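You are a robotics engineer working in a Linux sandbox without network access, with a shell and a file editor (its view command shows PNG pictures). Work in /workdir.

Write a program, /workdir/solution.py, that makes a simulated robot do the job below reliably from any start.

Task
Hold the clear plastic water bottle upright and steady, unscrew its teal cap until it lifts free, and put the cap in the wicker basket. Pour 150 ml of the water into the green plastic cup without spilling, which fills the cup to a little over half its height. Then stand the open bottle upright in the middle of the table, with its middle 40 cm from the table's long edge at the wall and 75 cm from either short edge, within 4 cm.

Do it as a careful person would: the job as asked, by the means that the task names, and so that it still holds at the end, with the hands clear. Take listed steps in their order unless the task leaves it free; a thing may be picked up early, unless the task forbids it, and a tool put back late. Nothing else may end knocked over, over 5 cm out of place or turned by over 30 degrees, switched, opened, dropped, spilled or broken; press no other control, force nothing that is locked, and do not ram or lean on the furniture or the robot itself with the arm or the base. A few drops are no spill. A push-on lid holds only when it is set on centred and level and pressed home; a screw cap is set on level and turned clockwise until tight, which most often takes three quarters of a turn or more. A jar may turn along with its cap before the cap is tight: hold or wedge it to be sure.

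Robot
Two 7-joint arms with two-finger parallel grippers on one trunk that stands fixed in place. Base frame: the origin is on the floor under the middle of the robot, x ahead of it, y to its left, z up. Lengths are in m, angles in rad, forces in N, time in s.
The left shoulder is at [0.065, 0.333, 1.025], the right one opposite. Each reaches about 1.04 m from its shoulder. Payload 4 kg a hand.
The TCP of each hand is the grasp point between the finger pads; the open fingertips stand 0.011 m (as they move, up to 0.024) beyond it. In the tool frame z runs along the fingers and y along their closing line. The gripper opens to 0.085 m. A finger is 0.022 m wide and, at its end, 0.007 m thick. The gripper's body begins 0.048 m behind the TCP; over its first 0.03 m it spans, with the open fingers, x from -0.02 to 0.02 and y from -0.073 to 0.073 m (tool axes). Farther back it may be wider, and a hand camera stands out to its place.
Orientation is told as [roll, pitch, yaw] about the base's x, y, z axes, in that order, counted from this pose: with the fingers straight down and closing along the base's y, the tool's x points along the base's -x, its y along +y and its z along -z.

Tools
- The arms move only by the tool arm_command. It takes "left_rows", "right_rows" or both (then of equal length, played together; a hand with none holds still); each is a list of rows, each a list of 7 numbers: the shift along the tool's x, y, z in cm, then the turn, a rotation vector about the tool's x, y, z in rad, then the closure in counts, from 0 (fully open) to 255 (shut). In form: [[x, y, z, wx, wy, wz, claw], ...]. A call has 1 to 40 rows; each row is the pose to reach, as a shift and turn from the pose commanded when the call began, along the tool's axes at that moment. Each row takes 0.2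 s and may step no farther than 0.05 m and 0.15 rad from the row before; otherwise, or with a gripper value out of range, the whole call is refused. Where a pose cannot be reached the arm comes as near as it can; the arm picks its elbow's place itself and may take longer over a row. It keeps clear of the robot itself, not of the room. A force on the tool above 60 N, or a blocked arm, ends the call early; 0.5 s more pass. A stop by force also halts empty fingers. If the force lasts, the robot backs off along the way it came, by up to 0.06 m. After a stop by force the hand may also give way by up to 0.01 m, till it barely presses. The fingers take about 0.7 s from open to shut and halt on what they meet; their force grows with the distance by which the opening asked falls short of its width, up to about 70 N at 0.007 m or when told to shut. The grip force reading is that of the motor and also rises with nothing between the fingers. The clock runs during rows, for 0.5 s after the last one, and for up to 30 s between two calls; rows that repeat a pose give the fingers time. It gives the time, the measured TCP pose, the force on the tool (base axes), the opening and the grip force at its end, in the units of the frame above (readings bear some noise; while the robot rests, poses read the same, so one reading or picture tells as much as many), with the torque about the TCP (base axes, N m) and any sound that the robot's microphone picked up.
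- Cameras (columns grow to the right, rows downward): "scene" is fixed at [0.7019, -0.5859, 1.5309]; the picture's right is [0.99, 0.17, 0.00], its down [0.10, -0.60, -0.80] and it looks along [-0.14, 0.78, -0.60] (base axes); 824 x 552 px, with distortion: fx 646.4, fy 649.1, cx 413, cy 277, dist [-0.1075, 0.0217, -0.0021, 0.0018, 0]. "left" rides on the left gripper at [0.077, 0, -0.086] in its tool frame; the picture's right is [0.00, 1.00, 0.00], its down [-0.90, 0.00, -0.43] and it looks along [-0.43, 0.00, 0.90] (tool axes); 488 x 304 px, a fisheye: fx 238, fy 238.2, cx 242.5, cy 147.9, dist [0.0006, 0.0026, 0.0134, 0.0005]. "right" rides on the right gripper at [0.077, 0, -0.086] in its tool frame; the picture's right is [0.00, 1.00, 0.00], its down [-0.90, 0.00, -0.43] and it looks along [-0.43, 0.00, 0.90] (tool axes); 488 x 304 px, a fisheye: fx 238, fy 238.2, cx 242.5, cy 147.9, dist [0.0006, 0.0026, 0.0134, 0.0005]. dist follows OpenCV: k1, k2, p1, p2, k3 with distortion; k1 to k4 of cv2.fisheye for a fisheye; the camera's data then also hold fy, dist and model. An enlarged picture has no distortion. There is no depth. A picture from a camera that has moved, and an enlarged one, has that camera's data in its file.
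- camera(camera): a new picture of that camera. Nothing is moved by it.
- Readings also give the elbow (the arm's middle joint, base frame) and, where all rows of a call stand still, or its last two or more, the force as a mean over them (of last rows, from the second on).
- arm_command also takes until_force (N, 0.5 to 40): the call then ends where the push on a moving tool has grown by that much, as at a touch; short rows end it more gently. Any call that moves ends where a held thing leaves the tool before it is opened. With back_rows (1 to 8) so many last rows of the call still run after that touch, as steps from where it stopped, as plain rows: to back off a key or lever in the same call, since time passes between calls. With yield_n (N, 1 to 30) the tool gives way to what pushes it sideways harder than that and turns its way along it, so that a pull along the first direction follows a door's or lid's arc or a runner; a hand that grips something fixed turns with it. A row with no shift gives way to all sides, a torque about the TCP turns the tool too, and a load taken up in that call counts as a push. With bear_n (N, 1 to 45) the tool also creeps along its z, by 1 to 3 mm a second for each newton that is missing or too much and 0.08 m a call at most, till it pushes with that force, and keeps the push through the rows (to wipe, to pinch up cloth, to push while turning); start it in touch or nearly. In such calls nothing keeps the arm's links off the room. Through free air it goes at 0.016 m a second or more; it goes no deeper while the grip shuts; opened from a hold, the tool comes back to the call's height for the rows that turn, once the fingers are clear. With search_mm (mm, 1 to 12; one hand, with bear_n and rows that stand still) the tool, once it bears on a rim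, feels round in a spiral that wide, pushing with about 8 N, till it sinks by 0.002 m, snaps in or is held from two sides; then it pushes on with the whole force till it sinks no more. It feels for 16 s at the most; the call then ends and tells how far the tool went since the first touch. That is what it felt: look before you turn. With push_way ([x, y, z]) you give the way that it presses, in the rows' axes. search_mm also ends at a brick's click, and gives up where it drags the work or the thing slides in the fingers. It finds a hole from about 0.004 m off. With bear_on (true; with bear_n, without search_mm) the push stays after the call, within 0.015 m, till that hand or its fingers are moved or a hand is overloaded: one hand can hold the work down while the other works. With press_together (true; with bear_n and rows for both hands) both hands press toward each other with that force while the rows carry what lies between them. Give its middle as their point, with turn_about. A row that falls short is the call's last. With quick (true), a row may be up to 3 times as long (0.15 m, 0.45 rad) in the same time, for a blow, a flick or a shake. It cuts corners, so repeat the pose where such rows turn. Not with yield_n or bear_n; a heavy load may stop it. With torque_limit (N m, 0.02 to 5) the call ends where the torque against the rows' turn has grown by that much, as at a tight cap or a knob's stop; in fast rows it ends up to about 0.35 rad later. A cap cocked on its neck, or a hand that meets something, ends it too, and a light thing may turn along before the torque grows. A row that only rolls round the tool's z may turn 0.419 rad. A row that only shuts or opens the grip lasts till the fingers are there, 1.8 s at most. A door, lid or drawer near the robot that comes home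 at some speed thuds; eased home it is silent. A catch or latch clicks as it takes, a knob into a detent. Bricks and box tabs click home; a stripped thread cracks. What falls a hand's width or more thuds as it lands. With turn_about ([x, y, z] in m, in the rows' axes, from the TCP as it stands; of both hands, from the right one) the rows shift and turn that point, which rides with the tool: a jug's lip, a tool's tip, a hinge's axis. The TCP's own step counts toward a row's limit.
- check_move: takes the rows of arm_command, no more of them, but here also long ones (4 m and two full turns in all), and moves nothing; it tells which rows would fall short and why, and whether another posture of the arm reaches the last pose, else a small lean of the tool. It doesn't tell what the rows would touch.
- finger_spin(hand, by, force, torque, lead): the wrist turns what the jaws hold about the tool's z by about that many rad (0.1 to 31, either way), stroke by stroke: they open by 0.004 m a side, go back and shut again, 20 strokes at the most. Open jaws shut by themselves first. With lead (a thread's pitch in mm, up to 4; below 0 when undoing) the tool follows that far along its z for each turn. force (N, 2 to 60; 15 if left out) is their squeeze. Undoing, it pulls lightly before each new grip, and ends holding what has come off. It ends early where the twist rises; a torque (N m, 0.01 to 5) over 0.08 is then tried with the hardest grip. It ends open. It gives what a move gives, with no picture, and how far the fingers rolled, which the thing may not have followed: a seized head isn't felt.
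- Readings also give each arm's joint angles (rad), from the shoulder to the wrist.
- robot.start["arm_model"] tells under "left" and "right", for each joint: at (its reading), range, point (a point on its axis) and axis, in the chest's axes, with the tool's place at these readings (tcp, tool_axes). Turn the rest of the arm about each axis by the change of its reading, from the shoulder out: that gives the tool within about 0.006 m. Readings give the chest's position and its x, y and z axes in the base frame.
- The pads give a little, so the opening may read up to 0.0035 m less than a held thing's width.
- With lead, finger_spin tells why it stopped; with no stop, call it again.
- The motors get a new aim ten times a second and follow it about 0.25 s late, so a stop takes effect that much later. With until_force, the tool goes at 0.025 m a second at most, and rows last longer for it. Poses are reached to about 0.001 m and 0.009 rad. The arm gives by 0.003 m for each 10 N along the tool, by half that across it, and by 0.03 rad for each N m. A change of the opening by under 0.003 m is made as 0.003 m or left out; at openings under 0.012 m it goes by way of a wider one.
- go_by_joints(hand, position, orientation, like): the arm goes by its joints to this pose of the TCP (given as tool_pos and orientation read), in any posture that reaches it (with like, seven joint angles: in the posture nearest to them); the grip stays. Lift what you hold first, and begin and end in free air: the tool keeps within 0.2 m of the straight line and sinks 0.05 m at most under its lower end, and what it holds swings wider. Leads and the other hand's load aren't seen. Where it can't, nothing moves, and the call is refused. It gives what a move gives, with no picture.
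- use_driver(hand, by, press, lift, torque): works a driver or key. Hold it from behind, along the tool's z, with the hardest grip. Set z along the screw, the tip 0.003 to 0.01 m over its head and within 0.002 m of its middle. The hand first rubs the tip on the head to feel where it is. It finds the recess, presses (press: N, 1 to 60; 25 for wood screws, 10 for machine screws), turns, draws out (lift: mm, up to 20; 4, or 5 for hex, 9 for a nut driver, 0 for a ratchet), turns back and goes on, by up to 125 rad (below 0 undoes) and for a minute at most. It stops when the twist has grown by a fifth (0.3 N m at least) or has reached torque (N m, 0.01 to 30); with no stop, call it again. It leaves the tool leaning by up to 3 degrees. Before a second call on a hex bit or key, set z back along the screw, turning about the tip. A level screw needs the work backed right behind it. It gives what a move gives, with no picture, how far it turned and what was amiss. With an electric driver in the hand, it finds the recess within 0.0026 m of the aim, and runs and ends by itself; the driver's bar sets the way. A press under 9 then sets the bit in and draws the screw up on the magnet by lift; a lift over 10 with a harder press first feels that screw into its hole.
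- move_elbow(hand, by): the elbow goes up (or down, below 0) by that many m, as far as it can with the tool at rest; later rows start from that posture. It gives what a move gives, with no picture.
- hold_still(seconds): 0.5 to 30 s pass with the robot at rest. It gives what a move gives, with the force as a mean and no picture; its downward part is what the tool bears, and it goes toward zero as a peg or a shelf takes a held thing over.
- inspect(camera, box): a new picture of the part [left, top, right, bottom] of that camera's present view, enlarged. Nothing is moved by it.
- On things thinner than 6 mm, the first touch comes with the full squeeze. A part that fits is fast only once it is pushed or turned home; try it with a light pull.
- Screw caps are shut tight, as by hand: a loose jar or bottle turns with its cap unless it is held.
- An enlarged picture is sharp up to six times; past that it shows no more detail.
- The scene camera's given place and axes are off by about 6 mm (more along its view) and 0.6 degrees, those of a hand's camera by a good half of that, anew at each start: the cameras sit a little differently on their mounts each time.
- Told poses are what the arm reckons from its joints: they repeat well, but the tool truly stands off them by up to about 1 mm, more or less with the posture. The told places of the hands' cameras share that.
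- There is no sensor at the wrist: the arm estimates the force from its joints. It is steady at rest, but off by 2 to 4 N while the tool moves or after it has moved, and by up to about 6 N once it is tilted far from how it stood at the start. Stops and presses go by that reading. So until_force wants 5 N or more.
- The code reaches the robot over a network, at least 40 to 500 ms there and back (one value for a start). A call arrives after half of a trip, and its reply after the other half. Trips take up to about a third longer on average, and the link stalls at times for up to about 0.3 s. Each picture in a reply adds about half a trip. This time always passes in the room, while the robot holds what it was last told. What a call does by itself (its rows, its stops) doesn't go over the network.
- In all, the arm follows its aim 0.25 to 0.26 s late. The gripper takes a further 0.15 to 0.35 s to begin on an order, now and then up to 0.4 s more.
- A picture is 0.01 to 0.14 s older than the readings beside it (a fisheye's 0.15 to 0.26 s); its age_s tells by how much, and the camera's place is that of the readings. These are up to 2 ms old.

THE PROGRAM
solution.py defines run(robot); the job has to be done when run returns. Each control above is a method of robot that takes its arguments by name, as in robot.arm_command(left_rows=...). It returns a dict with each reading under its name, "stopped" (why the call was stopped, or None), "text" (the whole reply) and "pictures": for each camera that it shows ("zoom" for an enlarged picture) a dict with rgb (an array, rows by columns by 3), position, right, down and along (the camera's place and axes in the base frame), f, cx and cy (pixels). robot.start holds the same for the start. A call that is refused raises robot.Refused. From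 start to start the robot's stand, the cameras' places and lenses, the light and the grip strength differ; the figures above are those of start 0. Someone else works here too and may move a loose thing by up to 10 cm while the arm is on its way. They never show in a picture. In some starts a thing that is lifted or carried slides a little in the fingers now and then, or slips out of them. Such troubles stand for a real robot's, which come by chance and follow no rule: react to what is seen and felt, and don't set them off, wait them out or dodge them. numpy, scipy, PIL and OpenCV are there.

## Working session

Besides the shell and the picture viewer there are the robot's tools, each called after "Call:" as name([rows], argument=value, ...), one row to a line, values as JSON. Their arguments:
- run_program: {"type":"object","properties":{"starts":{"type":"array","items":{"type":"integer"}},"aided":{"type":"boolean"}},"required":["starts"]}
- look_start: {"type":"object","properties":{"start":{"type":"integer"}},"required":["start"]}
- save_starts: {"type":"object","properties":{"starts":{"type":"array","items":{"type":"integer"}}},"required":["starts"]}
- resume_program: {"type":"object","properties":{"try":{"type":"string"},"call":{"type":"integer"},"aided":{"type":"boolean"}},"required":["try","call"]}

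Start 0 reads:
time_s: 0.0
left_tool_pos: [0.319, 0.1991, 1.2223]
left_orientation: [0.0, 0.0, 0.0]
left_ft_force: [0.0, 0.0, 0.0]
left_moment: [0.0, 0.0, 0.0]
left_gripper_width: 0.0851
left_gripper_force: 0.0
left_joint angles: [1.019, -0.049, 0.52, 1.335, 0.024, 1.85, 2.649]
left_elbow: [0.0561, 0.3479, 1.445]
right_tool_pos: [0.3694, -0.0719, 1.1339]
right_orientation: [0.0, 0.0, 0.0]
right_ft_force: [0.0, 0.0, 0.0]
right_moment: [0.0, 0.0, 0.0]
right_gripper_width: 0.0851
right_gripper_force: 0.1
right_joint angles: [0.663, 0.213, -0.037, 1.333, 0.009, 1.593, 2.442]
right_elbow: [0.1329, -0.28, 1.4361]
chest position: [0.0001, 0.0, 1.0247]
chest axes: [[1.0, -0.0002, 0.0], [0.0002, 1.0, 0.0], [0.0, 0.0, 1.0]]
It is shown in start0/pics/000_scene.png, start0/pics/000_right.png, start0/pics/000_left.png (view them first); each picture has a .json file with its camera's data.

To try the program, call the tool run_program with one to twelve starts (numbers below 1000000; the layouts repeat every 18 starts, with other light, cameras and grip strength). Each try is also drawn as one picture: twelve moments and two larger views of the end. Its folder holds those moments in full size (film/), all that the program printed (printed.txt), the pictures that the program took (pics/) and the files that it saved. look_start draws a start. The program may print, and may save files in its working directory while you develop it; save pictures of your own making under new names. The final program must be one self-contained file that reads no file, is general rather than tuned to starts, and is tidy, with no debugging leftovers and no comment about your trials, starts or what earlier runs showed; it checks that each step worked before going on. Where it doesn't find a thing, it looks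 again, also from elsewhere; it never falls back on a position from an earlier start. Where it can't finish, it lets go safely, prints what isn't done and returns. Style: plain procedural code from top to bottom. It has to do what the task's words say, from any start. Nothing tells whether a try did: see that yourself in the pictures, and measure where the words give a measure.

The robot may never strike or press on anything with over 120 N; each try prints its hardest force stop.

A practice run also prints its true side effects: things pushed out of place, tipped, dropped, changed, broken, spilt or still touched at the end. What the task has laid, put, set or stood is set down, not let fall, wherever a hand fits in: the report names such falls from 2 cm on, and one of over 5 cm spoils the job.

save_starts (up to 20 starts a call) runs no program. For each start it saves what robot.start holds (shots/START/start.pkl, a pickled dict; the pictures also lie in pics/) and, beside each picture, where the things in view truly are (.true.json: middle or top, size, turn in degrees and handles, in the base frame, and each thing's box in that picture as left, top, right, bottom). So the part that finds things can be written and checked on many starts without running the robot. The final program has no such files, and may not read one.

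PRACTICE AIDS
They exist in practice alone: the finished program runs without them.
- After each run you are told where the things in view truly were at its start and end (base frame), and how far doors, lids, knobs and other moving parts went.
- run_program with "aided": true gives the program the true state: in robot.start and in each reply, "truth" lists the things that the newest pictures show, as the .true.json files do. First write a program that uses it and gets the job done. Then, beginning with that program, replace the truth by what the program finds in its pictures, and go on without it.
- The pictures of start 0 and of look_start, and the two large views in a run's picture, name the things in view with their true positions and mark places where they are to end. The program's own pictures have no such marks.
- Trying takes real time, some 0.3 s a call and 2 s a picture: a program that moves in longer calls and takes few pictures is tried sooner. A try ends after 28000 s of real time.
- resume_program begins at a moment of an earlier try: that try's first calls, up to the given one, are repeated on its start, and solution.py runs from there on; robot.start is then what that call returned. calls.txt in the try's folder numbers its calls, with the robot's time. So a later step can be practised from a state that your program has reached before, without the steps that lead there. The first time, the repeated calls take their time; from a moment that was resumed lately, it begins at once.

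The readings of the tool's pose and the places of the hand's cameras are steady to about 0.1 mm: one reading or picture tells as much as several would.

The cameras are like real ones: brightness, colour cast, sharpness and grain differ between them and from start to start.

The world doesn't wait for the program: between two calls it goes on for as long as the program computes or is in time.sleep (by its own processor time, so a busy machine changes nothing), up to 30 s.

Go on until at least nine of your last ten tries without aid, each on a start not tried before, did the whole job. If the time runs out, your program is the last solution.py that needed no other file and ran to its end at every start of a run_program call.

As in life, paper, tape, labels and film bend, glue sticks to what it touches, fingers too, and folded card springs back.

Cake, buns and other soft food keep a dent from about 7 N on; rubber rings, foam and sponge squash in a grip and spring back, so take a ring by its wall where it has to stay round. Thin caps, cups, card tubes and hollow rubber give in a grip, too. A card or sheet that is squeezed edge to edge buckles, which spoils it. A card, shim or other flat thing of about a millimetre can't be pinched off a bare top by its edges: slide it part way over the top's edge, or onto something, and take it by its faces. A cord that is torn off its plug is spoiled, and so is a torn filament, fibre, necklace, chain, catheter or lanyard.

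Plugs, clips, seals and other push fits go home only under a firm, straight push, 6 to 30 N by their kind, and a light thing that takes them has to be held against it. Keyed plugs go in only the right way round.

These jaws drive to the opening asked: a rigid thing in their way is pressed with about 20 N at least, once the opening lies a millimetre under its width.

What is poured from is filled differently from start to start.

```bash
cd /workdir; ls -laR . | head -50; cat start0/pics/*.json; nproc; free -g; python3 -c "import cv2, numpy, scipy; print(cv2.__version__, numpy.__version__, scipy.__version__)"
```

```text
.:
total 16
drwxr-xr-x  4 agent agent 4096 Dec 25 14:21 .
drwxr-xr-x 22 root  root  4096 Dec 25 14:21 ..
drwxr-xr-x  2 agent agent 4096 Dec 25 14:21 pics
drwxr-xr-x  3 agent agent 4096 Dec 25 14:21 start0

./pics:
total 8
drwxr-xr-x 2 agent agent 4096 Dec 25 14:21 .
drwxr-xr-x 4 agent agent 4096 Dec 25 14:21 ..

./start0:
total 12
drwxr-xr-x 3 agent agent 4096 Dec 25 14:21 .
drwxr-xr-x 4 agent agent 4096 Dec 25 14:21 ..
drwxr-xr-x 2 agent agent 4096 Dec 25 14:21 pics

./start0/pics:
total 828
drwxr-xr-x 2 agent agent   4096 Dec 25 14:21 .
drwxr-xr-x 3 agent agent   4096 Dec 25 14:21 ..
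-rw-r--r-- 1 agent agent    271 Jan  1  1970 000_left.json
-rw-r--r-- 1 agent agent 157772 Jan  1  1970 000_left.png
-rw-r--r-- 1 agent agent    273 Jan  1  1970 000_right.json
-rw-r--r-- 1 agent agent 158771 Jan  1  1970 000_right.png
-rw-r--r-- 1 agent agent    277 Jan  1  1970 000_scene.json
-rw-r--r-- 1 agent agent 506386 Jan  1  1970 000_scene.png
{"position": [0.2417, 0.1988, 1.3088], "right": [0.0015, 1.0, -0.0008], "down": [0.9023, -0.001, 0.4311], "along": [0.4311, -0.0014, -0.9023], "f": 238.0, "cx": 242.5, "cy": 147.9, "fy": 238.2, "dist": [0.0006, 0.0026, 0.0134, 0.0005], "model": "fisheye", "age_s": 0.196}{"position": [0.2912, -0.0724, 1.2206], "right": [0.0018, 1.0, -0.0006], "down": [0.9021, -0.0014, 0.4316], "along": [0.4316, -0.0014, -0.9021], "f": 238.0, "cx": 242.5, "cy": 147.9, "fy": 238.2, "dist": [0.0006, 0.0026, 0.0134, 0.0005], "model": "fisheye", "age_s": 0.226}{"position": [0.7019, -0.5859, 1.5309], "right": [0.9852, 0.1714, 0.0], "down": [0.1037, -0.5957, -0.7965], "along": [-0.1365, 0.7847, -0.6046], "f": 646.4, "cx": 413.0, "cy": 277.0, "fy": 649.1, "dist": [-0.1075, 0.0217, -0.0021, 0.0018, 0], "model": "radial", "age_s": 0.051}2
               total        used        free      shared  buff/cache   available
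Mem:               3           0           3           0           0           3
Swap:              0           0           0
4.12.0 2.3.5 1.16.1
```

View /workdir/start0/pics/000_scene.png

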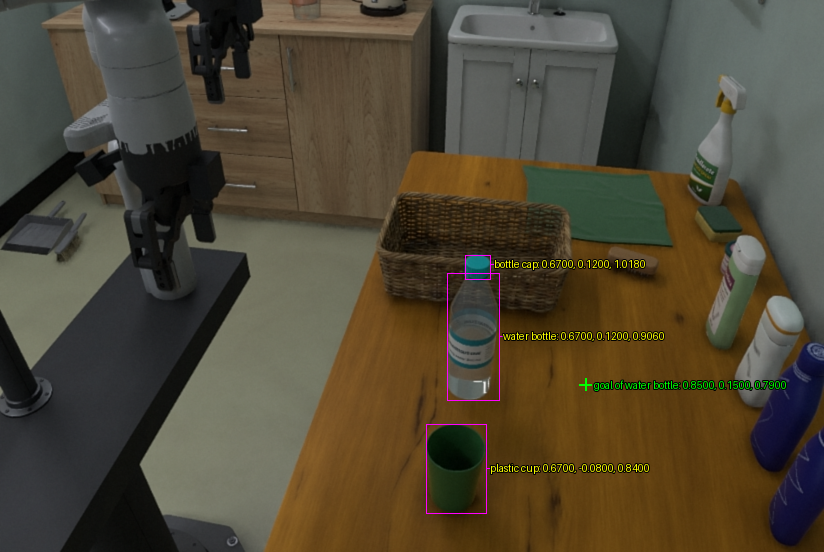

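View /workdir/start0/pics/000_right.png

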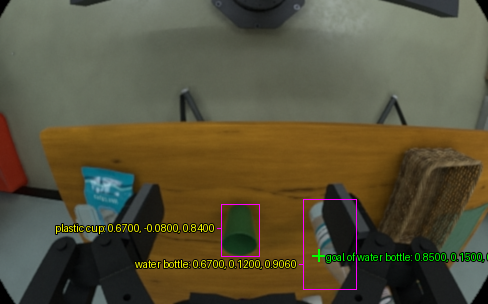

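View /workdir/start0/pics/000_left.png

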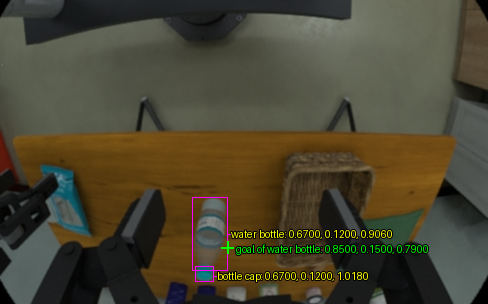

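Call:
save_starts(starts=[0,1,2,3,4,5,6,7,8,9,10,11,12,13,14,15,16,17,18,19])

```text
shots/0: start.pkl, pics/000_scene.true.json, pics/000_right.true.json, pics/000_left.true.json
shots/1: start.pkl, pics/000_scene.true.json, pics/000_right.true.json, pics/000_left.true.json
shots/2: start.pkl, pics/000_scene.true.json, pics/000_right.true.json, pics/000_left.true.json
shots/3: start.pkl, pics/000_scene.true.json, pics/000_right.true.json, pics/000_left.true.json
shots/4: start.pkl, pics/000_scene.true.json, pics/000_right.true.json, pics/000_left.true.json
shots/5: start.pkl, pics/000_scene.true.json, pics/000_right.true.json, pics/000_left.true.json
shots/6: start.pkl, pics/000_scene.true.json, pics/000_right.true.json, pics/000_left.true.json
shots/7: start.pkl, pics/000_scene.true.json, pics/000_right.true.json, pics/000_left.true.json
shots/8: start.pkl, pics/000_scene.true.json, pics/000_right.true.json, pics/000_left.true.json
shots/9: start.pkl, pics/000_scene.true.json, pics/000_right.true.json, pics/000_left.true.json
shots/10: start.pkl, pics/000_scene.true.json, pics/000_right.true.json, pics/000_left.true.json
shots/11: start.pkl, pics/000_scene.true.json, pics/000_right.true.json, pics/000_left.true.json
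shots/12: start.pkl, pics/000_scene.true.json, pics/000_right.true.json, pics/000_left.true.json
shots/13: start.pkl, pics/000_scene.true.json, pics/000_right.true.json, pics/000_left.true.json
shots/14: start.pkl, pics/000_scene.true.json, pics/000_right.true.json, pics/000_left.true.json
shots/15: start.pkl, pics/000_scene.true.json, pics/000_right.true.json, pics/000_left.true.json
shots/16: start.pkl, pics/000_scene.true.json, pics/000_right.true.json, pics/000_left.true.json
shots/17: start.pkl, pics/000_scene.true.json, pics/000_right.true.json, pics/000_left.true.json
shots/18: start.pkl, pics/000_scene.true.json, pics/000_right.true.json, pics/000_left.true.json
shots/19: start.pkl, pics/000_scene.true.json, pics/000_right.true.json, pics/000_left.true.json
```

```bash
cd /workdir; ls -R shots/0; cat shots/0/pics/*.true.json; python3 -c "
import pickle
d=pickle.load(open('shots/0/start.pkl','rb'))
import pprint
for k,v in d.items():
    if k=='pictures':
        for c,p in v.items():
            print(c,{a:(b if a!='rgb' else b.shape) for a,b in p.items()})
    else:
        print(k); pprint.pprint(v,width=200)
"
```

```text
shots/0:
pics
start.pkl

shots/0/pics:
000_left.json
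000_left.png
000_left.true.json
000_right.json
000_right.png
000_right.true.json
000_scene.json
000_scene.png
000_scene.true.json
{"time_s": 0.0, "things": [{"name": "water bottle", "centre": [0.67, 0.12, 0.906], "size": [0.068, 0.068, 0.233], "yaw": -90.0, "tilt": 0, "foot_top_z": [0.79, 1.023], "box": [192, 197, 227, 270]}, {"name": "plastic cup", "centre": [0.67, -0.08, 0.84], "size": [0.074, 0.072, 0.1], "yaw": -90.0, "tilt": 0, "foot_top_z": [0.79, 0.89]}, {"name": "wooden table", "top": [0.85, 0.15, 0.79], "size": [1.46, 0.76], "yaw": -90.0}, {"name": "bottle cap", "centre": [0.67, 0.12, 1.018], "size": [0.033, 0.033, 0.016], "yaw": -90.0, "tilt": 0, "foot_top_z": [1.01, 1.026], "box": [195, 266, 213, 281]}]}{"time_s": 0.0, "things": [{"name": "water bottle", "centre": [0.67, 0.12, 0.906], "size": [0.068, 0.068, 0.233], "yaw": -90.0, "tilt": 0, "foot_top_z": [0.79, 1.023], "box": [303, 199, 356, 289]}, {"name": "plastic cup", "centre": [0.67, -0.08, 0.84], "size": [0.074, 0.072, 0.1], "yaw": -90.0, "tilt": 0, "foot_top_z": [0.79, 0.89], "box": [221, 204, 259, 256]}, {"name": "wooden table", "top": [0.85, 0.15, 0.79], "size": [1.46, 0.76], "yaw": -90.0}, {"name": "bottle cap", "centre": [0.67, 0.12, 1.018], "size": [0.033, 0.033, 0.016], "yaw": -90.0, "tilt": 0, "foot_top_z": [1.01, 1.026]}]}{"time_s": 0.0, "things": [{"name": "water bottle", "centre": [0.67, 0.12, 0.906], "size": [0.068, 0.068, 0.233], "yaw": -90.0, "tilt": 0, "foot_top_z": [0.79, 1.023], "box": [447, 273, 499, 400]}, {"name": "plastic cup", "centre": [0.67, -0.08, 0.84], "size": [0.074, 0.072, 0.1], "yaw": -90.0, "tilt": 0, "foot_top_z": [0.79, 0.89], "box": [426, 424, 486, 513]}, {"name": "wooden table", "top": [0.85, 0.15, 0.79], "size": [1.46, 0.76], "yaw": -90.0}, {"name": "bottle cap", "centre":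 [0.67, 0.12, 1.018], "size": [0.033, 0.033, 0.016], "yaw": -90.0, "tilt": 0, "foot_top_z": [1.01, 1.026], "box": [465, 255, 490, 279]}]}stopped
None
text
('time_s: 0.0\n'
 'left_tool_pos: [0.319, 0.1991, 1.2223]\n'
 'left_orientation: [0.0, 0.0, 0.0]\n'
 'left_ft_force: [0.0, 0.0, 0.0]\n'
 'left_moment: [0.0, 0.0, 0.0]\n'
 'left_gripper_width: 0.0851\n'
 'left_gripper_force: 0.0\n'
 'left_joint angles: [1.019, -0.049, 0.52, 1.335, 0.024, 1.85, 2.649]\n'
 'left_elbow: [0.0561, 0.3479, 1.445]\n'
 'right_tool_pos: [0.3694, -0.0719, 1.1339]\n'
 'right_orientation: [0.0, 0.0, 0.0]\n'
 'right_ft_force: [0.0, 0.0, 0.0]\n'
 'right_moment: [0.0, 0.0, 0.0]\n'
 'right_gripper_width: 0.0851\n'
 'right_gripper_force: 0.1\n'
 'right_joint angles: [0.663, 0.213, -0.037, 1.333, 0.009, 1.593, 2.442]\n'
 'right_elbow: [0.1329, -0.28, 1.4361]\n'
 'chest position: [0.0001, 0.0, 1.0247]\n'
 'chest axes: [[1.0, -0.0002, 0.0], [0.0002, 1.0, 0.0], [0.0, 0.0, 1.0]]')
time_s
0.0
left_tool_pos
[0.319, 0.1991, 1.2223]
left_orientation
[0.0, 0.0, 0.0]
left_ft_force
[0.0, 0.0, 0.0]
left_moment
[0.0, 0.0, 0.0]
left_gripper_width
0.0851
left_gripper_force
0.0
left_joint angles
[1.019, -0.049, 0.52, 1.335, 0.024, 1.85, 2.649]
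left_elbow
[0.0561, 0.3479, 1.445]
right_tool_pos
[0.3694, -0.0719, 1.1339]
right_orientation
[0.0, 0.0, 0.0]
right_ft_force
[0.0, 0.0, 0.0]
right_moment
[0.0, 0.0, 0.0]
right_gripper_width
0.0851
right_gripper_force
0.1
right_joint angles
[0.663, 0.213, -0.037, 1.333, 0.009, 1.593, 2.442]
right_elbow
[0.1329, -0.28, 1.4361]
chest position
[0.0001, 0.0, 1.0247]
chest axes
[[1.0, -0.0002, 0.0], [0.0002, 1.0, 0.0], [0.0, 0.0, 1.0]]
scene {'position': array([ 0.7019, -0.5859,  1.5309]), 'right': array([0.9852, 0.1714, 0.    ]), 'down': array([ 0.1037, -0.5957, -0.7965]), 'along': array([-0.1365,  0.7847, -0.6046]), 'f': 646.4, 'cx': 413.0, 'cy': 277.0, 'fy': 649.1, 'dist': array([-0.1075,  0.0217, -0.0021,  0.0018,  0.    ]), 'model': 'radial', 'age_s': 0.051, 'rgb': (552, 824, 3)}
right {'position': array([ 0.2912, -0.0724,  1.2206]), 'right': array([ 1.8e-03,  1.0e+00, -6.0e-04]), 'down': array([ 0.9021, -0.0014,  0.4316]), 'along': array([ 0.4316, -0.0014, -0.9021]), 'f': 238.0, 'cx': 242.5, 'cy': 147.9, 'fy': 238.2, 'dist': array([0.0006, 0.0026, 0.0134, 0.0005]), 'model': 'fisheye', 'age_s': 0.226, 'rgb': (304, 488, 3)}
left {'position': array([0.2417, 0.1988, 1.3088]), 'right': array([ 1.5e-03,  1.0e+00, -8.0e-04]), 'down': array([ 0.9023, -0.001 ,  0.4311]), 'along': array([ 0.4311, -0.0014, -0.9023]), 'f': 238.0, 'cx': 242.5, 'cy': 147.9, 'fy': 238.2, 'dist': array([0.0006, 0.0026, 0.0134, 0.0005]), 'model': 'fisheye', 'age_s': 0.196, 'rgb': (304, 488, 3)}
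arm_model
{'left': {'at': [1.01962, -0.04939, 0.51993, 1.335, 0.02513, 1.84918, 2.64871],
          'axis': [[0.0, 0.0, -1.0], [0.8519, 0.5238, 0.0], [-0.0258, 0.042, 0.9988], [0.4793, 0.8773, -0.0245], [0.8469, -0.4551, 0.275], [0.4734, 0.8809, -0.0003], [0.0, -0.0003, -1.0]],
          'point': [[0.06, 0.33, -0.1284], [0.0646, 0.3328, 0.0], [0.0646, 0.345, 0.2101], [0.0561, 0.3482, 0.4204], [0.2296, 0.2478, 0.4779], [0.3192, 0.1994, 0.507], [0.3191, 0.1992, 0.3395]],
          'range': [[-3.05433, 3.05433], [-2.19911, 2.19911], [-3.05433, 3.05433], [0.03491, 2.53073], [-3.05433, 3.05433], [-2.04204, 2.04204], [-3.05433, 3.05433]],
          'slides': [False, False, False, False, False, False, False],
          'tcp': [0.3191, 0.1992, 0.1975],
          'tool_axes': [[-1.0, 0.0003, 0.0], [0.0003, 1.0, -0.0003], [0.0, -0.0003, -1.0]]},
 'right': {'at': [0.66392, 0.21293, -0.037, 1.3343, 0.00803, 1.59401, 2.44102],
           'axis': [[0.0, 0.0, 1.0], [-0.6163, 0.7875, 0.0], [-0.1665, -0.1303, -0.9774], [-0.6443, 0.7647, 0.0078], [-0.7646, -0.644, -0.0236], [-0.6442, 0.7649, -0.0002], [-0.0005, -0.0001, 1.0]],
           'point': [[0.06, -0.33, -0.1284],
                     [0.0633, -0.3342, 0.0],
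                     [0.1023, -0.3118, 0.2056],
                     [0.1332, -0.2796, 0.4113],
                     [0.2884, -0.1405, 0.4163],
                     [0.3693, -0.0721, 0.4188],
                     [0.3693, -0.0719, 0.2513]],
           'range': [[-3.05433, 3.05433], [-2.19911, 2.19911], [-3.05433, 3.05433], [0.03491, 2.53073], [-3.05433, 3.05433], [-2.04204, 2.04204], [-3.05433, 3.05433]],
           'slides': [False, False, False, False, False, False, False],
           'tcp': [0.3694, -0.0719, 0.1093],
           'tool_axes': [[-1.0, 0.0006, -0.0005], [0.0006, 1.0, 0.0001], [0.0005, 0.0001, -1.0]]}}
```

```bash
cd /workdir; python3 -c "
import pickle,json,numpy as np
from PIL import Image
for s in range(20):
    d=pickle.load(open(f'shots/{s}/start.pkl','rb'))
    t=json.load(open(f'shots/{s}/pics/000_scene.true.json'))
    print(s,d['left_tool_pos'],d['right_tool_pos'],d['pictures']['scene']['position'],d['pictures']['scene']['along'],d['pictures']['scene']['f'])
    print('   ',json.dumps(t)[:900])
for g in range(2):
    W=Image.new('RGB',(3*660,3*442))
    for i in range(9):
        d=pickle.load(open(f'shots/{g*9+i}/start.pkl','rb'))
        W.paste(Image.fromarray(d['pictures']['scene']['rgb']).resize((660,442)),((i%3)*660,(i//3)*442))
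    W.save(f'/tmp/m{g}.png')
"
```

```text
0 [0.319, 0.1991, 1.2223] [0.3694, -0.0719, 1.1339] [ 0.7019 -0.5859  1.5309] [-0.1365  0.7847 -0.6046] 646.4
    {"time_s": 0.0, "things": [{"name": "water bottle", "centre": [0.67, 0.12, 0.906], "size": [0.068, 0.068, 0.233], "yaw": -90.0, "tilt": 0, "foot_top_z": [0.79, 1.023], "box": [447, 273, 499, 400]}, {"name": "plastic cup", "centre": [0.67, -0.08, 0.84], "size": [0.074, 0.072, 0.1], "yaw": -90.0, "tilt": 0, "foot_top_z": [0.79, 0.89], "box": [426, 424, 486, 513]}, {"name": "wooden table", "top": [0.85, 0.15, 0.79], "size": [1.46, 0.76], "yaw": -90.0}, {"name": "bottle cap", "centre": [0.67, 0.12, 1.018], "size": [0.033, 0.033, 0.016], "yaw": -90.0, "tilt": 0, "foot_top_z": [1.01, 1.026], "box": [465, 255, 490, 279]}]}
1 [0.4232, 0.1797, 1.1343] [0.3446, -0.1511, 1.1736] [ 1.0125 -0.0614  1.6534] [-0.5975  0.0871 -0.7971] 569.8
    {"time_s": 0.0, "things": [{"name": "water bottle", "centre": [0.62, 0.07, 0.906], "size": [0.068, 0.068, 0.233], "yaw": -90.0, "tilt": 0, "foot_top_z": [0.79, 1.023], "box": [443, 324, 493, 414]}, {"name": "plastic cup", "centre": [0.62, -0.13, 0.84], "size": [0.074, 0.072, 0.1], "yaw": -90.0, "tilt": 0, "foot_top_z": [0.79, 0.89], "box": [310, 362, 361, 429]}, {"name": "wooden table", "top": [0.8, 0.1, 0.79], "size": [1.46, 0.76], "yaw": -90.0}, {"name": "bottle cap", "centre": [0.62, 0.07, 1.018], "size": [0.033, 0.033, 0.016], "yaw": -90.0, "tilt": 0, "foot_top_z": [1.01, 1.026], "box": [462, 308, 487, 335]}, {"name": "wicker basket", "centre": [0.6, 0.35, 0.845], "size": [0.34, 0.22, 0.11], "yaw": 0.0, "tilt": 0, "foot_top_z": [0.79, 0.9], "box": [545, 243, 743, 454]}]}
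2 [0.4184, 0.1895, 1.1344] [0.4364, -0.1456, 1.1338] [ 0.748  -0.5179  1.5574] [-0.17    0.6992 -0.6944] 606.4
    {"time_s": 0.0, "things": [{"name": "water bottle", "centre": [0.67, 0.07, 0.906], "size": [0.068, 0.068, 0.233], "yaw": -90.0, "tilt": 0, "foot_top_z": [0.79, 1.023], "box": [421, 266, 470, 382]}, {"name": "plastic cup", "centre": [0.67, -0.13, 0.84], "size": [0.074, 0.072, 0.1], "yaw": -90.0, "tilt": 0, "foot_top_z": [0.79, 0.89], "box": [385, 415, 443, 496]}, {"name": "wooden table", "top": [0.85, 0.1, 0.79], "size": [1.46, 0.76], "yaw": -90.0}, {"name": "bottle cap", "centre": [0.67, 0.07, 1.018], "size": [0.033, 0.033, 0.016], "yaw": -90.0, "tilt": 0, "foot_top_z": [1.01, 1.026], "box": [437, 247, 462, 273]}, {"name": "wicker basket", "centre": [0.65, 0.35, 0.845], "size": [0.34, 0.22, 0.11], "yaw": 0.0, "tilt": 0, "foot_top_z": [0.79, 0.9], "box": [361, 164, 560, 295]}]}
3 [0.3414, 0.1586, 1.2007] [0.3663, -0.0852, 1.134] [0.8495 0.5279 1.5734] [-0.3612 -0.606  -0.7087] 597.1
    {"time_s": 0.0, "things": [{"name": "water bottle", "centre": [0.67, 0.12, 0.906], "size": [0.068, 0.068, 0.233], "yaw": -90.0, "tilt": 0, "foot_top_z": [0.79, 1.023], "box": [348, 350, 402, 461]}, {"name": "plastic cup", "centre": [0.67, -0.08, 0.84], "size": [0.074, 0.072, 0.1], "yaw": -90.0, "tilt": 0, "foot_top_z": [0.79, 0.89], "box": [291, 293, 339, 363]}, {"name": "wooden table", "top": [0.85, 0.15, 0.79], "size": [1.46, 0.76], "yaw": -90.0}, {"name": "bottle cap", "centre": [0.67, 0.12, 1.018], "size": [0.033, 0.033, 0.016], "yaw": -90.0, "tilt": 0, "foot_top_z": [1.01, 1.026], "box": [356, 330, 384, 360]}]}
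4 [0.3978, 0.231, 1.1341] [0.352, -0.1323, 1.1556] [ 0.7353 -0.7701  1.7809] [-0.1608  0.7088 -0.6869] 669.7
    {"time_s": 0.0, "things": [{"name": "water bottle", "centre": [0.62, 0.07, 0.906], "size": [0.068, 0.068, 0.233], "yaw": -90.0, "tilt": 0, "foot_top_z": [0.79, 1.023], "box": [427, 272, 467, 367]}, {"name": "plastic cup", "centre": [0.62, -0.13, 0.84], "size": [0.074, 0.072, 0.1], "yaw": -90.0, "tilt": 0, "foot_top_z": [0.79, 0.89], "box": [402, 388, 447, 454]}, {"name": "wooden table", "top": [0.8, 0.1, 0.79], "size": [1.46, 0.76], "yaw": -90.0}, {"name": "bottle cap", "centre": [0.62, 0.07, 1.018], "size": [0.033, 0.033, 0.016], "yaw": -90.0, "tilt": 0, "foot_top_z": [1.01, 1.026], "box": [440, 257, 459, 276]}, {"name": "wicker basket", "centre": [0.6, 0.35, 0.845], "size": [0.34, 0.22, 0.11], "yaw": 0.0, "tilt": 0, "foot_top_z": [0.79, 0.9], "box": [374, 184, 542, 295]}]}
5 [0.3523, 0.1321, 1.1811] [0.4345, -0.1504, 1.1342] [ 0.8428 -0.5922  1.4915] [-0.284  0.762 -0.582] 616.1
    {"time_s": 0.0, "things": [{"name": "water bottle", "centre": [0.67, 0.07, 0.906], "size": [0.068, 0.068, 0.233], "yaw": -90.0, "tilt": 0, "foot_top_z": [0.79, 1.023], "box": [438, 277, 489, 407]}, {"name": "plastic cup", "centre": [0.67, -0.13, 0.84], "size": [0.074, 0.072, 0.1], "yaw": -90.0, "tilt": 0, "foot_top_z": [0.79, 0.89], "box": [385, 422, 445, 513]}, {"name": "wooden table", "top": [0.85, 0.1, 0.79], "size": [1.46, 0.76], "yaw": -90.0}, {"name": "bottle cap", "centre": [0.67, 0.07, 1.018], "size": [0.033, 0.033, 0.016], "yaw": -90.0, "tilt": 0, "foot_top_z": [1.01, 1.026], "box": [455, 259, 480, 282]}]}
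6 [0.3352, 0.1707, 1.1792] [0.4285, -0.1663, 1.1339] [ 0.6431 -0.4973  1.6475] [-0.0474  0.6736 -0.7376] 669.7
    {"time_s": 0.0, "things": [{"name": "water bottle", "centre": [0.67, 0.12, 0.906], "size": [0.068, 0.068, 0.233], "yaw": -90.0, "tilt": 0, "foot_top_z": [0.79, 1.023], "box": [428, 262, 478, 375]}, {"name": "plastic cup", "centre": [0.67, -0.08, 0.84], "size": [0.074, 0.072, 0.1], "yaw": -90.0, "tilt": 0, "foot_top_z": [0.79, 0.89], "box": [420, 415, 479, 494]}, {"name": "wooden table", "top": [0.85, 0.15, 0.79], "size": [1.46, 0.76], "yaw": -90.0}, {"name": "bottle cap", "centre": [0.67, 0.12, 1.018], "size": [0.033, 0.033, 0.016], "yaw": -90.0, "tilt": 0, "foot_top_z": [1.01, 1.026], "box": [444, 243, 470, 269]}]}
7 [0.3396, 0.1636, 1.2077] [0.3618, -0.1026, 1.1716] [ 0.7556 -0.6494  1.9459] [-0.1696  0.588  -0.7909] 669.7
    {"time_s": 0.0, "things": [{"name": "water bottle", "centre": [0.62, 0.07, 0.906], "size": [0.068, 0.068, 0.233], "yaw": -90.0, "tilt": 0, "foot_top_z": [0.79, 1.023], "box": [422, 275, 462, 353]}, {"name": "plastic cup", "centre": [0.62, -0.13, 0.84], "size": [0.074, 0.072, 0.1], "yaw": -90.0, "tilt": 0, "foot_top_z": [0.79, 0.89], "box": [392, 384, 434, 441]}, {"name": "wooden table", "top": [0.8, 0.1, 0.79], "size": [1.46, 0.76], "yaw": -90.0}, {"name": "bottle cap", "centre": [0.62, 0.07, 1.018], "size": [0.033, 0.033, 0.016], "yaw": -90.0, "tilt": 0, "foot_top_z": [1.01, 1.026], "box": [436, 260, 455, 280]}]}
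8 [0.3917, 0.2396, 1.1347] [0.4414, -0.1284, 1.1347] [ 0.7942 -0.4894  1.5777] [-0.2174  0.6585 -0.7205] 616.3
    {"time_s": 0.0, "things": [{"name": "water bottle", "centre": [0.67, 0.07, 0.906], "size": [0.068, 0.068, 0.233], "yaw": -90.0, "tilt": 0, "foot_top_z": [0.79, 1.023], "box": [425, 262, 477, 379]}, {"name": "plastic cup", "centre": [0.67, -0.13, 0.84], "size": [0.074, 0.072, 0.1], "yaw": -90.0, "tilt": 0, "foot_top_z": [0.79, 0.89], "box": [375, 414, 435, 495]}, {"name": "wooden table", "top": [0.85, 0.1, 0.79], "size": [1.46, 0.76], "yaw": -90.0}, {"name": "bottle cap", "centre": [0.67, 0.07, 1.018], "size": [0.033, 0.033, 0.016], "yaw": -90.0, "tilt": 0, "foot_top_z": [1.01, 1.026], "box": [443, 245, 469, 271]}, {"name": "wicker basket", "centre": [0.65, 0.35, 0.845], "size": [0.34, 0.22, 0.11], "yaw": 0.0, "tilt": 0, "foot_top_z": [0.79, 0.9], "box": [377, 148, 588, 295]}]}
9 [0.4058, 0.216, 1.1341] [0.4308, -0.1607, 1.1341] [0.7917 0.554  1.5376] [-0.3149 -0.7007 -0.6402] 661.7
    {"time_s": 0.0, "things": [{"name": "water bottle", "centre": [0.62, 0.07, 0.906], "size": [0.068, 0.068, 0.233], "yaw": -90.0, "tilt": 0, "foot_top_z": [0.79, 1.023], "box": [349, 343, 407, 477]}, {"name": "plastic cup", "centre": [0.62, -0.13, 0.84], "size": [0.074, 0.072, 0.1], "yaw": -90.0, "tilt": 0, "foot_top_z": [0.79, 0.89], "box": [301, 292, 353, 370]}, {"name": "wooden table", "top": [0.8, 0.1, 0.79], "size": [1.46, 0.76], "yaw": -90.0}, {"name": "bottle cap", "centre": [0.62, 0.07, 1.018], "size": [0.033, 0.033, 0.016], "yaw": -90.0, "tilt": 0, "foot_top_z": [1.01, 1.026], "box": [360, 320, 391, 352]}, {"name": "wicker basket", "centre": [0.6, 0.35, 0.845], "size": [0.34, 0.22, 0.11], "yaw": 0.0, "tilt": 0, "foot_top_z": [0.79, 0.9], "box": [331, 466, 671, 568]}]}
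10 [0.3342, 0.1736, 1.1801] [0.4303, -0.1624, 1.134] [0.8037 0.5323 1.5853] [-0.3106 -0.6439 -0.6992] 660.8
    {"time_s": 0.0, "things": [{"name": "water bottle", "centre": [0.67, 0.07, 0.906], "size": [0.068, 0.068, 0.233], "yaw": -90.0, "tilt": 0, "foot_top_z": [0.79, 1.023], "box": [314, 347, 375, 470]}, {"name": "plastic cup", "centre": [0.67, -0.13, 0.84], "size": [0.074, 0.072, 0.1], "yaw": -90.0, "tilt": 0, "foot_top_z": [0.79, 0.89], "box": [269, 286, 321, 362]}, {"name": "wooden table", "top": [0.85, 0.1, 0.79], "size": [1.46, 0.76], "yaw": -90.0}, {"name": "bottle cap", "centre": [0.67, 0.07, 1.018], "size": [0.033, 0.033, 0.016], "yaw": -90.0, "tilt": 0, "foot_top_z": [1.01, 1.026], "box": [322, 327, 353, 358]}]}
11 [0.4154, 0.1972, 1.134] [0.4218, -0.183, 1.1341] [ 0.6964 -0.4892  1.5882] [-0.1552  0.6613 -0.7338] 612.0
    {"time_s": 0.0, "things": [{"name": "water bottle", "centre": [0.62, 0.07, 0.906], "size": [0.068, 0.068, 0.233], "yaw": -90.0, "tilt": 0, "foot_top_z": [0.79, 1.023], "box": [420, 266, 472, 379]}, {"name": "plastic cup", "centre": [0.62, -0.13, 0.84], "size": [0.074, 0.072, 0.1], "yaw": -90.0, "tilt": 0, "foot_top_z": [0.79, 0.89], "box": [385, 419, 445, 499]}, {"name": "wooden table", "top": [0.8, 0.1, 0.79], "size": [1.46, 0.76], "yaw": -90.0}, {"name": "bottle cap", "centre": [0.62, 0.07, 1.018], "size": [0.033, 0.033, 0.016], "yaw": -90.0, "tilt": 0, "foot_top_z": [1.01, 1.026], "box": [437, 247, 463, 274]}, {"name": "wicker basket", "centre": [0.6, 0.35, 0.845], "size": [0.34, 0.22, 0.11], "yaw": 0.0, "tilt": 0, "foot_top_z": [0.79, 0.9], "box": [359, 150, 563, 287]}]}
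12 [0.3941, 0.2369, 1.172] [0.4192, -0.1875, 1.1346] [0.8655 0.576  1.5459] [-0.3775 -0.6732 -0.6358] 657.9
    {"time_s": 0.0, "things": [{"name": "water bottle", "centre": [0.67, 0.07, 0.906], "size": [0.068, 0.068, 0.233], "yaw": -90.0, "tilt": 0, "foot_top_z": [0.79, 1.023], "box": [323, 341, 383, 476]}, {"name": "plastic cup", "centre": [0.67, -0.13, 0.84], "size": [0.074, 0.072, 0.1], "yaw": -90.0, "tilt": 0, "foot_top_z": [0.79, 0.89], "box": [269, 299, 321, 376]}, {"name": "wooden table", "top": [0.85, 0.1, 0.79], "size": [1.46, 0.76], "yaw": -90.0}, {"name": "bottle cap", "centre": [0.67, 0.07, 1.018], "size": [0.033, 0.033, 0.016], "yaw": -90.0, "tilt": 0, "foot_top_z": [1.01, 1.026], "box": [330, 322, 361, 352]}, {"name": "wicker basket", "centre": [0.65, 0.35, 0.845], "size": [0.34, 0.22, 0.11], "yaw": 0.0, "tilt": 0, "foot_top_z": [0.79, 0.9], "box": [317, 447, 669, 565]}]}
13 [0.3488, 0.1414, 1.1937] [0.3491, -0.1406, 1.1756] [ 0.6695 -0.6242  1.4805] [-0.1595  0.8072 -0.5683] 617.3
    {"time_s": 0.0, "things": [{"name": "water bottle", "centre": [0.62, 0.07, 0.906], "size": [0.068, 0.068, 0.233], "yaw": -90.0, "tilt": 0, "foot_top_z": [0.79, 1.023], "box": [447, 277, 497, 408]}, {"name": "plastic cup", "centre": [0.62, -0.13, 0.84], "size": [0.074, 0.072, 0.1], "yaw": -90.0, "tilt": 0, "foot_top_z": [0.79, 0.89], "box": [422, 427, 483, 518]}, {"name": "wooden table", "top": [0.8, 0.1, 0.79], "size": [1.46, 0.76], "yaw": -90.0}, {"name": "bottle cap", "centre": [0.62, 0.07, 1.018], "size": [0.033, 0.033, 0.016], "yaw": -90.0, "tilt": 0, "foot_top_z": [1.01, 1.026], "box": [464, 260, 489, 283]}]}
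14 [0.3272, 0.1857, 1.2283] [0.4423, -0.126, 1.134] [0.7025 0.6125 1.5746] [-0.1859 -0.7463 -0.6392] 669.7
    {"time_s": 0.0, "things": [{"name": "water bottle", "centre": [0.67, 0.07, 0.906], "size": [0.068, 0.068, 0.233], "yaw": -90.0, "tilt": 0, "foot_top_z": [0.79, 1.023], "box": [307, 359, 369, 491]}, {"name": "plastic cup", "centre": [0.67, -0.13, 0.84], "size": [0.074, 0.072, 0.1], "yaw": -90.0, "tilt": 0, "foot_top_z": [0.79, 0.89], "box": [294, 304, 344, 379]}, {"name": "wooden table", "top": [0.85, 0.1, 0.79], "size": [1.46, 0.76], "yaw": -90.0}, {"name": "bottle cap", "centre": [0.67, 0.07, 1.018], "size": [0.033, 0.033, 0.016], "yaw": -90.0, "tilt": 0, "foot_top_z": [1.01, 1.026], "box": [315, 340, 345, 370]}]}
15 [0.3942, 0.237, 1.1339] [0.3609, -0.1067, 1.1682] [0.8039 0.5248 1.5745] [-0.3478 -0.642  -0.6832] 641.7
    {"time_s": 0.0, "things": [{"name": "water bottle", "centre": [0.62, 0.07, 0.906], "size": [0.068, 0.068, 0.233], "yaw": -90.0, "tilt": 0, "foot_top_z": [0.79, 1.023], "box": [344, 351, 401, 472]}, {"name": "plastic cup", "centre": [0.62, -0.13, 0.84], "size": [0.074, 0.072, 0.1], "yaw": -90.0, "tilt": 0, "foot_top_z": [0.79, 0.89], "box": [291, 294, 341, 369]}, {"name": "wooden table", "top": [0.8, 0.1, 0.79], "size": [1.46, 0.76], "yaw": -90.0}, {"name": "bottle cap", "centre": [0.62, 0.07, 1.018], "size": [0.033, 0.033, 0.016], "yaw": -90.0, "tilt": 0, "foot_top_z": [1.01, 1.026], "box": [353, 330, 383, 360]}, {"name": "wicker basket", "centre": [0.6, 0.35, 0.845], "size": [0.34, 0.22, 0.11], "yaw": 0.0, "tilt": 0, "foot_top_z": [0.79, 0.9], "box": [343, 455, 671, 568]}]}
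16 [0.3251, 0.1897, 1.233] [0.3533, -0.1285, 1.2124] [ 0.6321 -0.558   1.6273] [-0.0783  0.7052 -0.7047] 614.1
    {"time_s": 0.0, "things": [{"name": "water bottle", "centre": [0.67, 0.07, 0.906], "size": [0.068, 0.068, 0.233], "yaw": -90.0, "tilt": 0, "foot_top_z": [0.79, 1.023], "box": [456, 281, 505, 389]}, {"name": "plastic cup", "centre": [0.67, -0.13, 0.84], "size": [0.074, 0.072, 0.1], "yaw": -90.0, "tilt": 0, "foot_top_z": [0.79, 0.89], "box": [448, 424, 502, 499]}, {"name": "wooden table", "top": [0.85, 0.1, 0.79], "size": [1.46, 0.76], "yaw": -90.0}, {"name": "bottle cap", "centre": [0.67, 0.07, 1.018], "size": [0.033, 0.033, 0.016], "yaw": -90.0, "tilt": 0, "foot_top_z": [1.01, 1.026], "box": [474, 266, 498, 289]}]}
17 [0.4199, 0.1876, 1.1344] [0.4425, -0.1236, 1.1341] [0.7838 0.824  1.7615] [-0.1625 -0.7535 -0.6371] 669.7
    {"time_s": 0.0, "things": [{"name": "water bottle", "centre": [0.67, 0.07, 0.906], "size": [0.068, 0.068, 0.233], "yaw": -90.0, "tilt": 0, "foot_top_z": [0.79, 1.023], "box": [366, 341, 408, 440]}, {"name": "plastic cup", "centre": [0.67, -0.13, 0.84], "size": [0.074, 0.072, 0.1], "yaw": -90.0, "tilt": 0, "foot_top_z": [0.79, 0.89], "box": [350, 299, 388, 359]}, {"name": "wooden table", "top": [0.85, 0.1, 0.79], "size": [1.46, 0.76], "yaw": -90.0}, {"name": "bottle cap", "centre": [0.67, 0.07, 1.018], "size": [0.033, 0.033, 0.016], "yaw": -90.0, "tilt": 0, "foot_top_z": [1.01, 1.026], "box": [374, 325, 395, 347]}, {"name": "wicker basket", "centre": [0.65, 0.35, 0.845], "size": [0.34, 0.22, 0.11], "yaw": 0.0, "tilt": 0, "foot_top_z": [0.79, 0.9], "box": [311, 452, 572, 565]}]}
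18 [0.3997, 0.229, 1.1737] [0.3494, -0.1384, 1.1832] [ 0.4934 -0.5792  1.5107] [ 0.0785  0.8085 -0.5833] 635.9
    {"time_s": 0.0, "things": [{"name": "water bottle", "centre": [0.67, 0.12, 0.906], "size": [0.068, 0.068, 0.233], "yaw": -90.0, "tilt": 0, "foot_top_z": [0.79, 1.023], "box": [475, 265, 529, 392]}, {"name": "plastic cup", "centre": [0.67, -0.08, 0.84], "size": [0.074, 0.072, 0.1], "yaw": -90.0, "tilt": 0, "foot_top_z": [0.79, 0.89], "box": [501, 414, 562, 503]}, {"name": "wooden table", "top": [0.85, 0.15, 0.79], "size": [1.46, 0.76], "yaw": -90.0}, {"name": "bottle cap", "centre": [0.67, 0.12, 1.018], "size": [0.033, 0.033, 0.016], "yaw": -90.0, "tilt": 0, "foot_top_z": [1.01, 1.026], "box": [497, 247, 522, 270]}]}
19 [0.3463, 0.1474, 1.162] [0.3646, -0.0929, 1.1616] [0.8558 0.5703 1.4175] [-0.42   -0.7447 -0.5187] 624.9
    {"time_s": 0.0, "things": [{"name": "water bottle", "centre": [0.62, 0.07, 0.906], "size": [0.068, 0.068, 0.233], "yaw": -90.0, "tilt": 0, "foot_top_z": [0.79, 1.023], "box": [347, 339, 406, 494]}, {"name": "plastic cup", "centre": [0.62, -0.13, 0.84], "size": [0.074, 0.072, 0.1], "yaw": -90.0, "tilt": 0, "foot_top_z": [0.79, 0.89], "box": [291, 316, 343, 396]}, {"name": "wooden table", "top": [0.8, 0.1, 0.79], "size": [1.46, 0.76], "yaw": -90.0}, {"name": "bottle cap", "centre": [0.62, 0.07, 1.018], "size": [0.033, 0.033, 0.016], "yaw": -90.0, "tilt": 0, "foot_top_z": [1.01, 1.026], "box": [359, 317, 391, 346]}]}
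```

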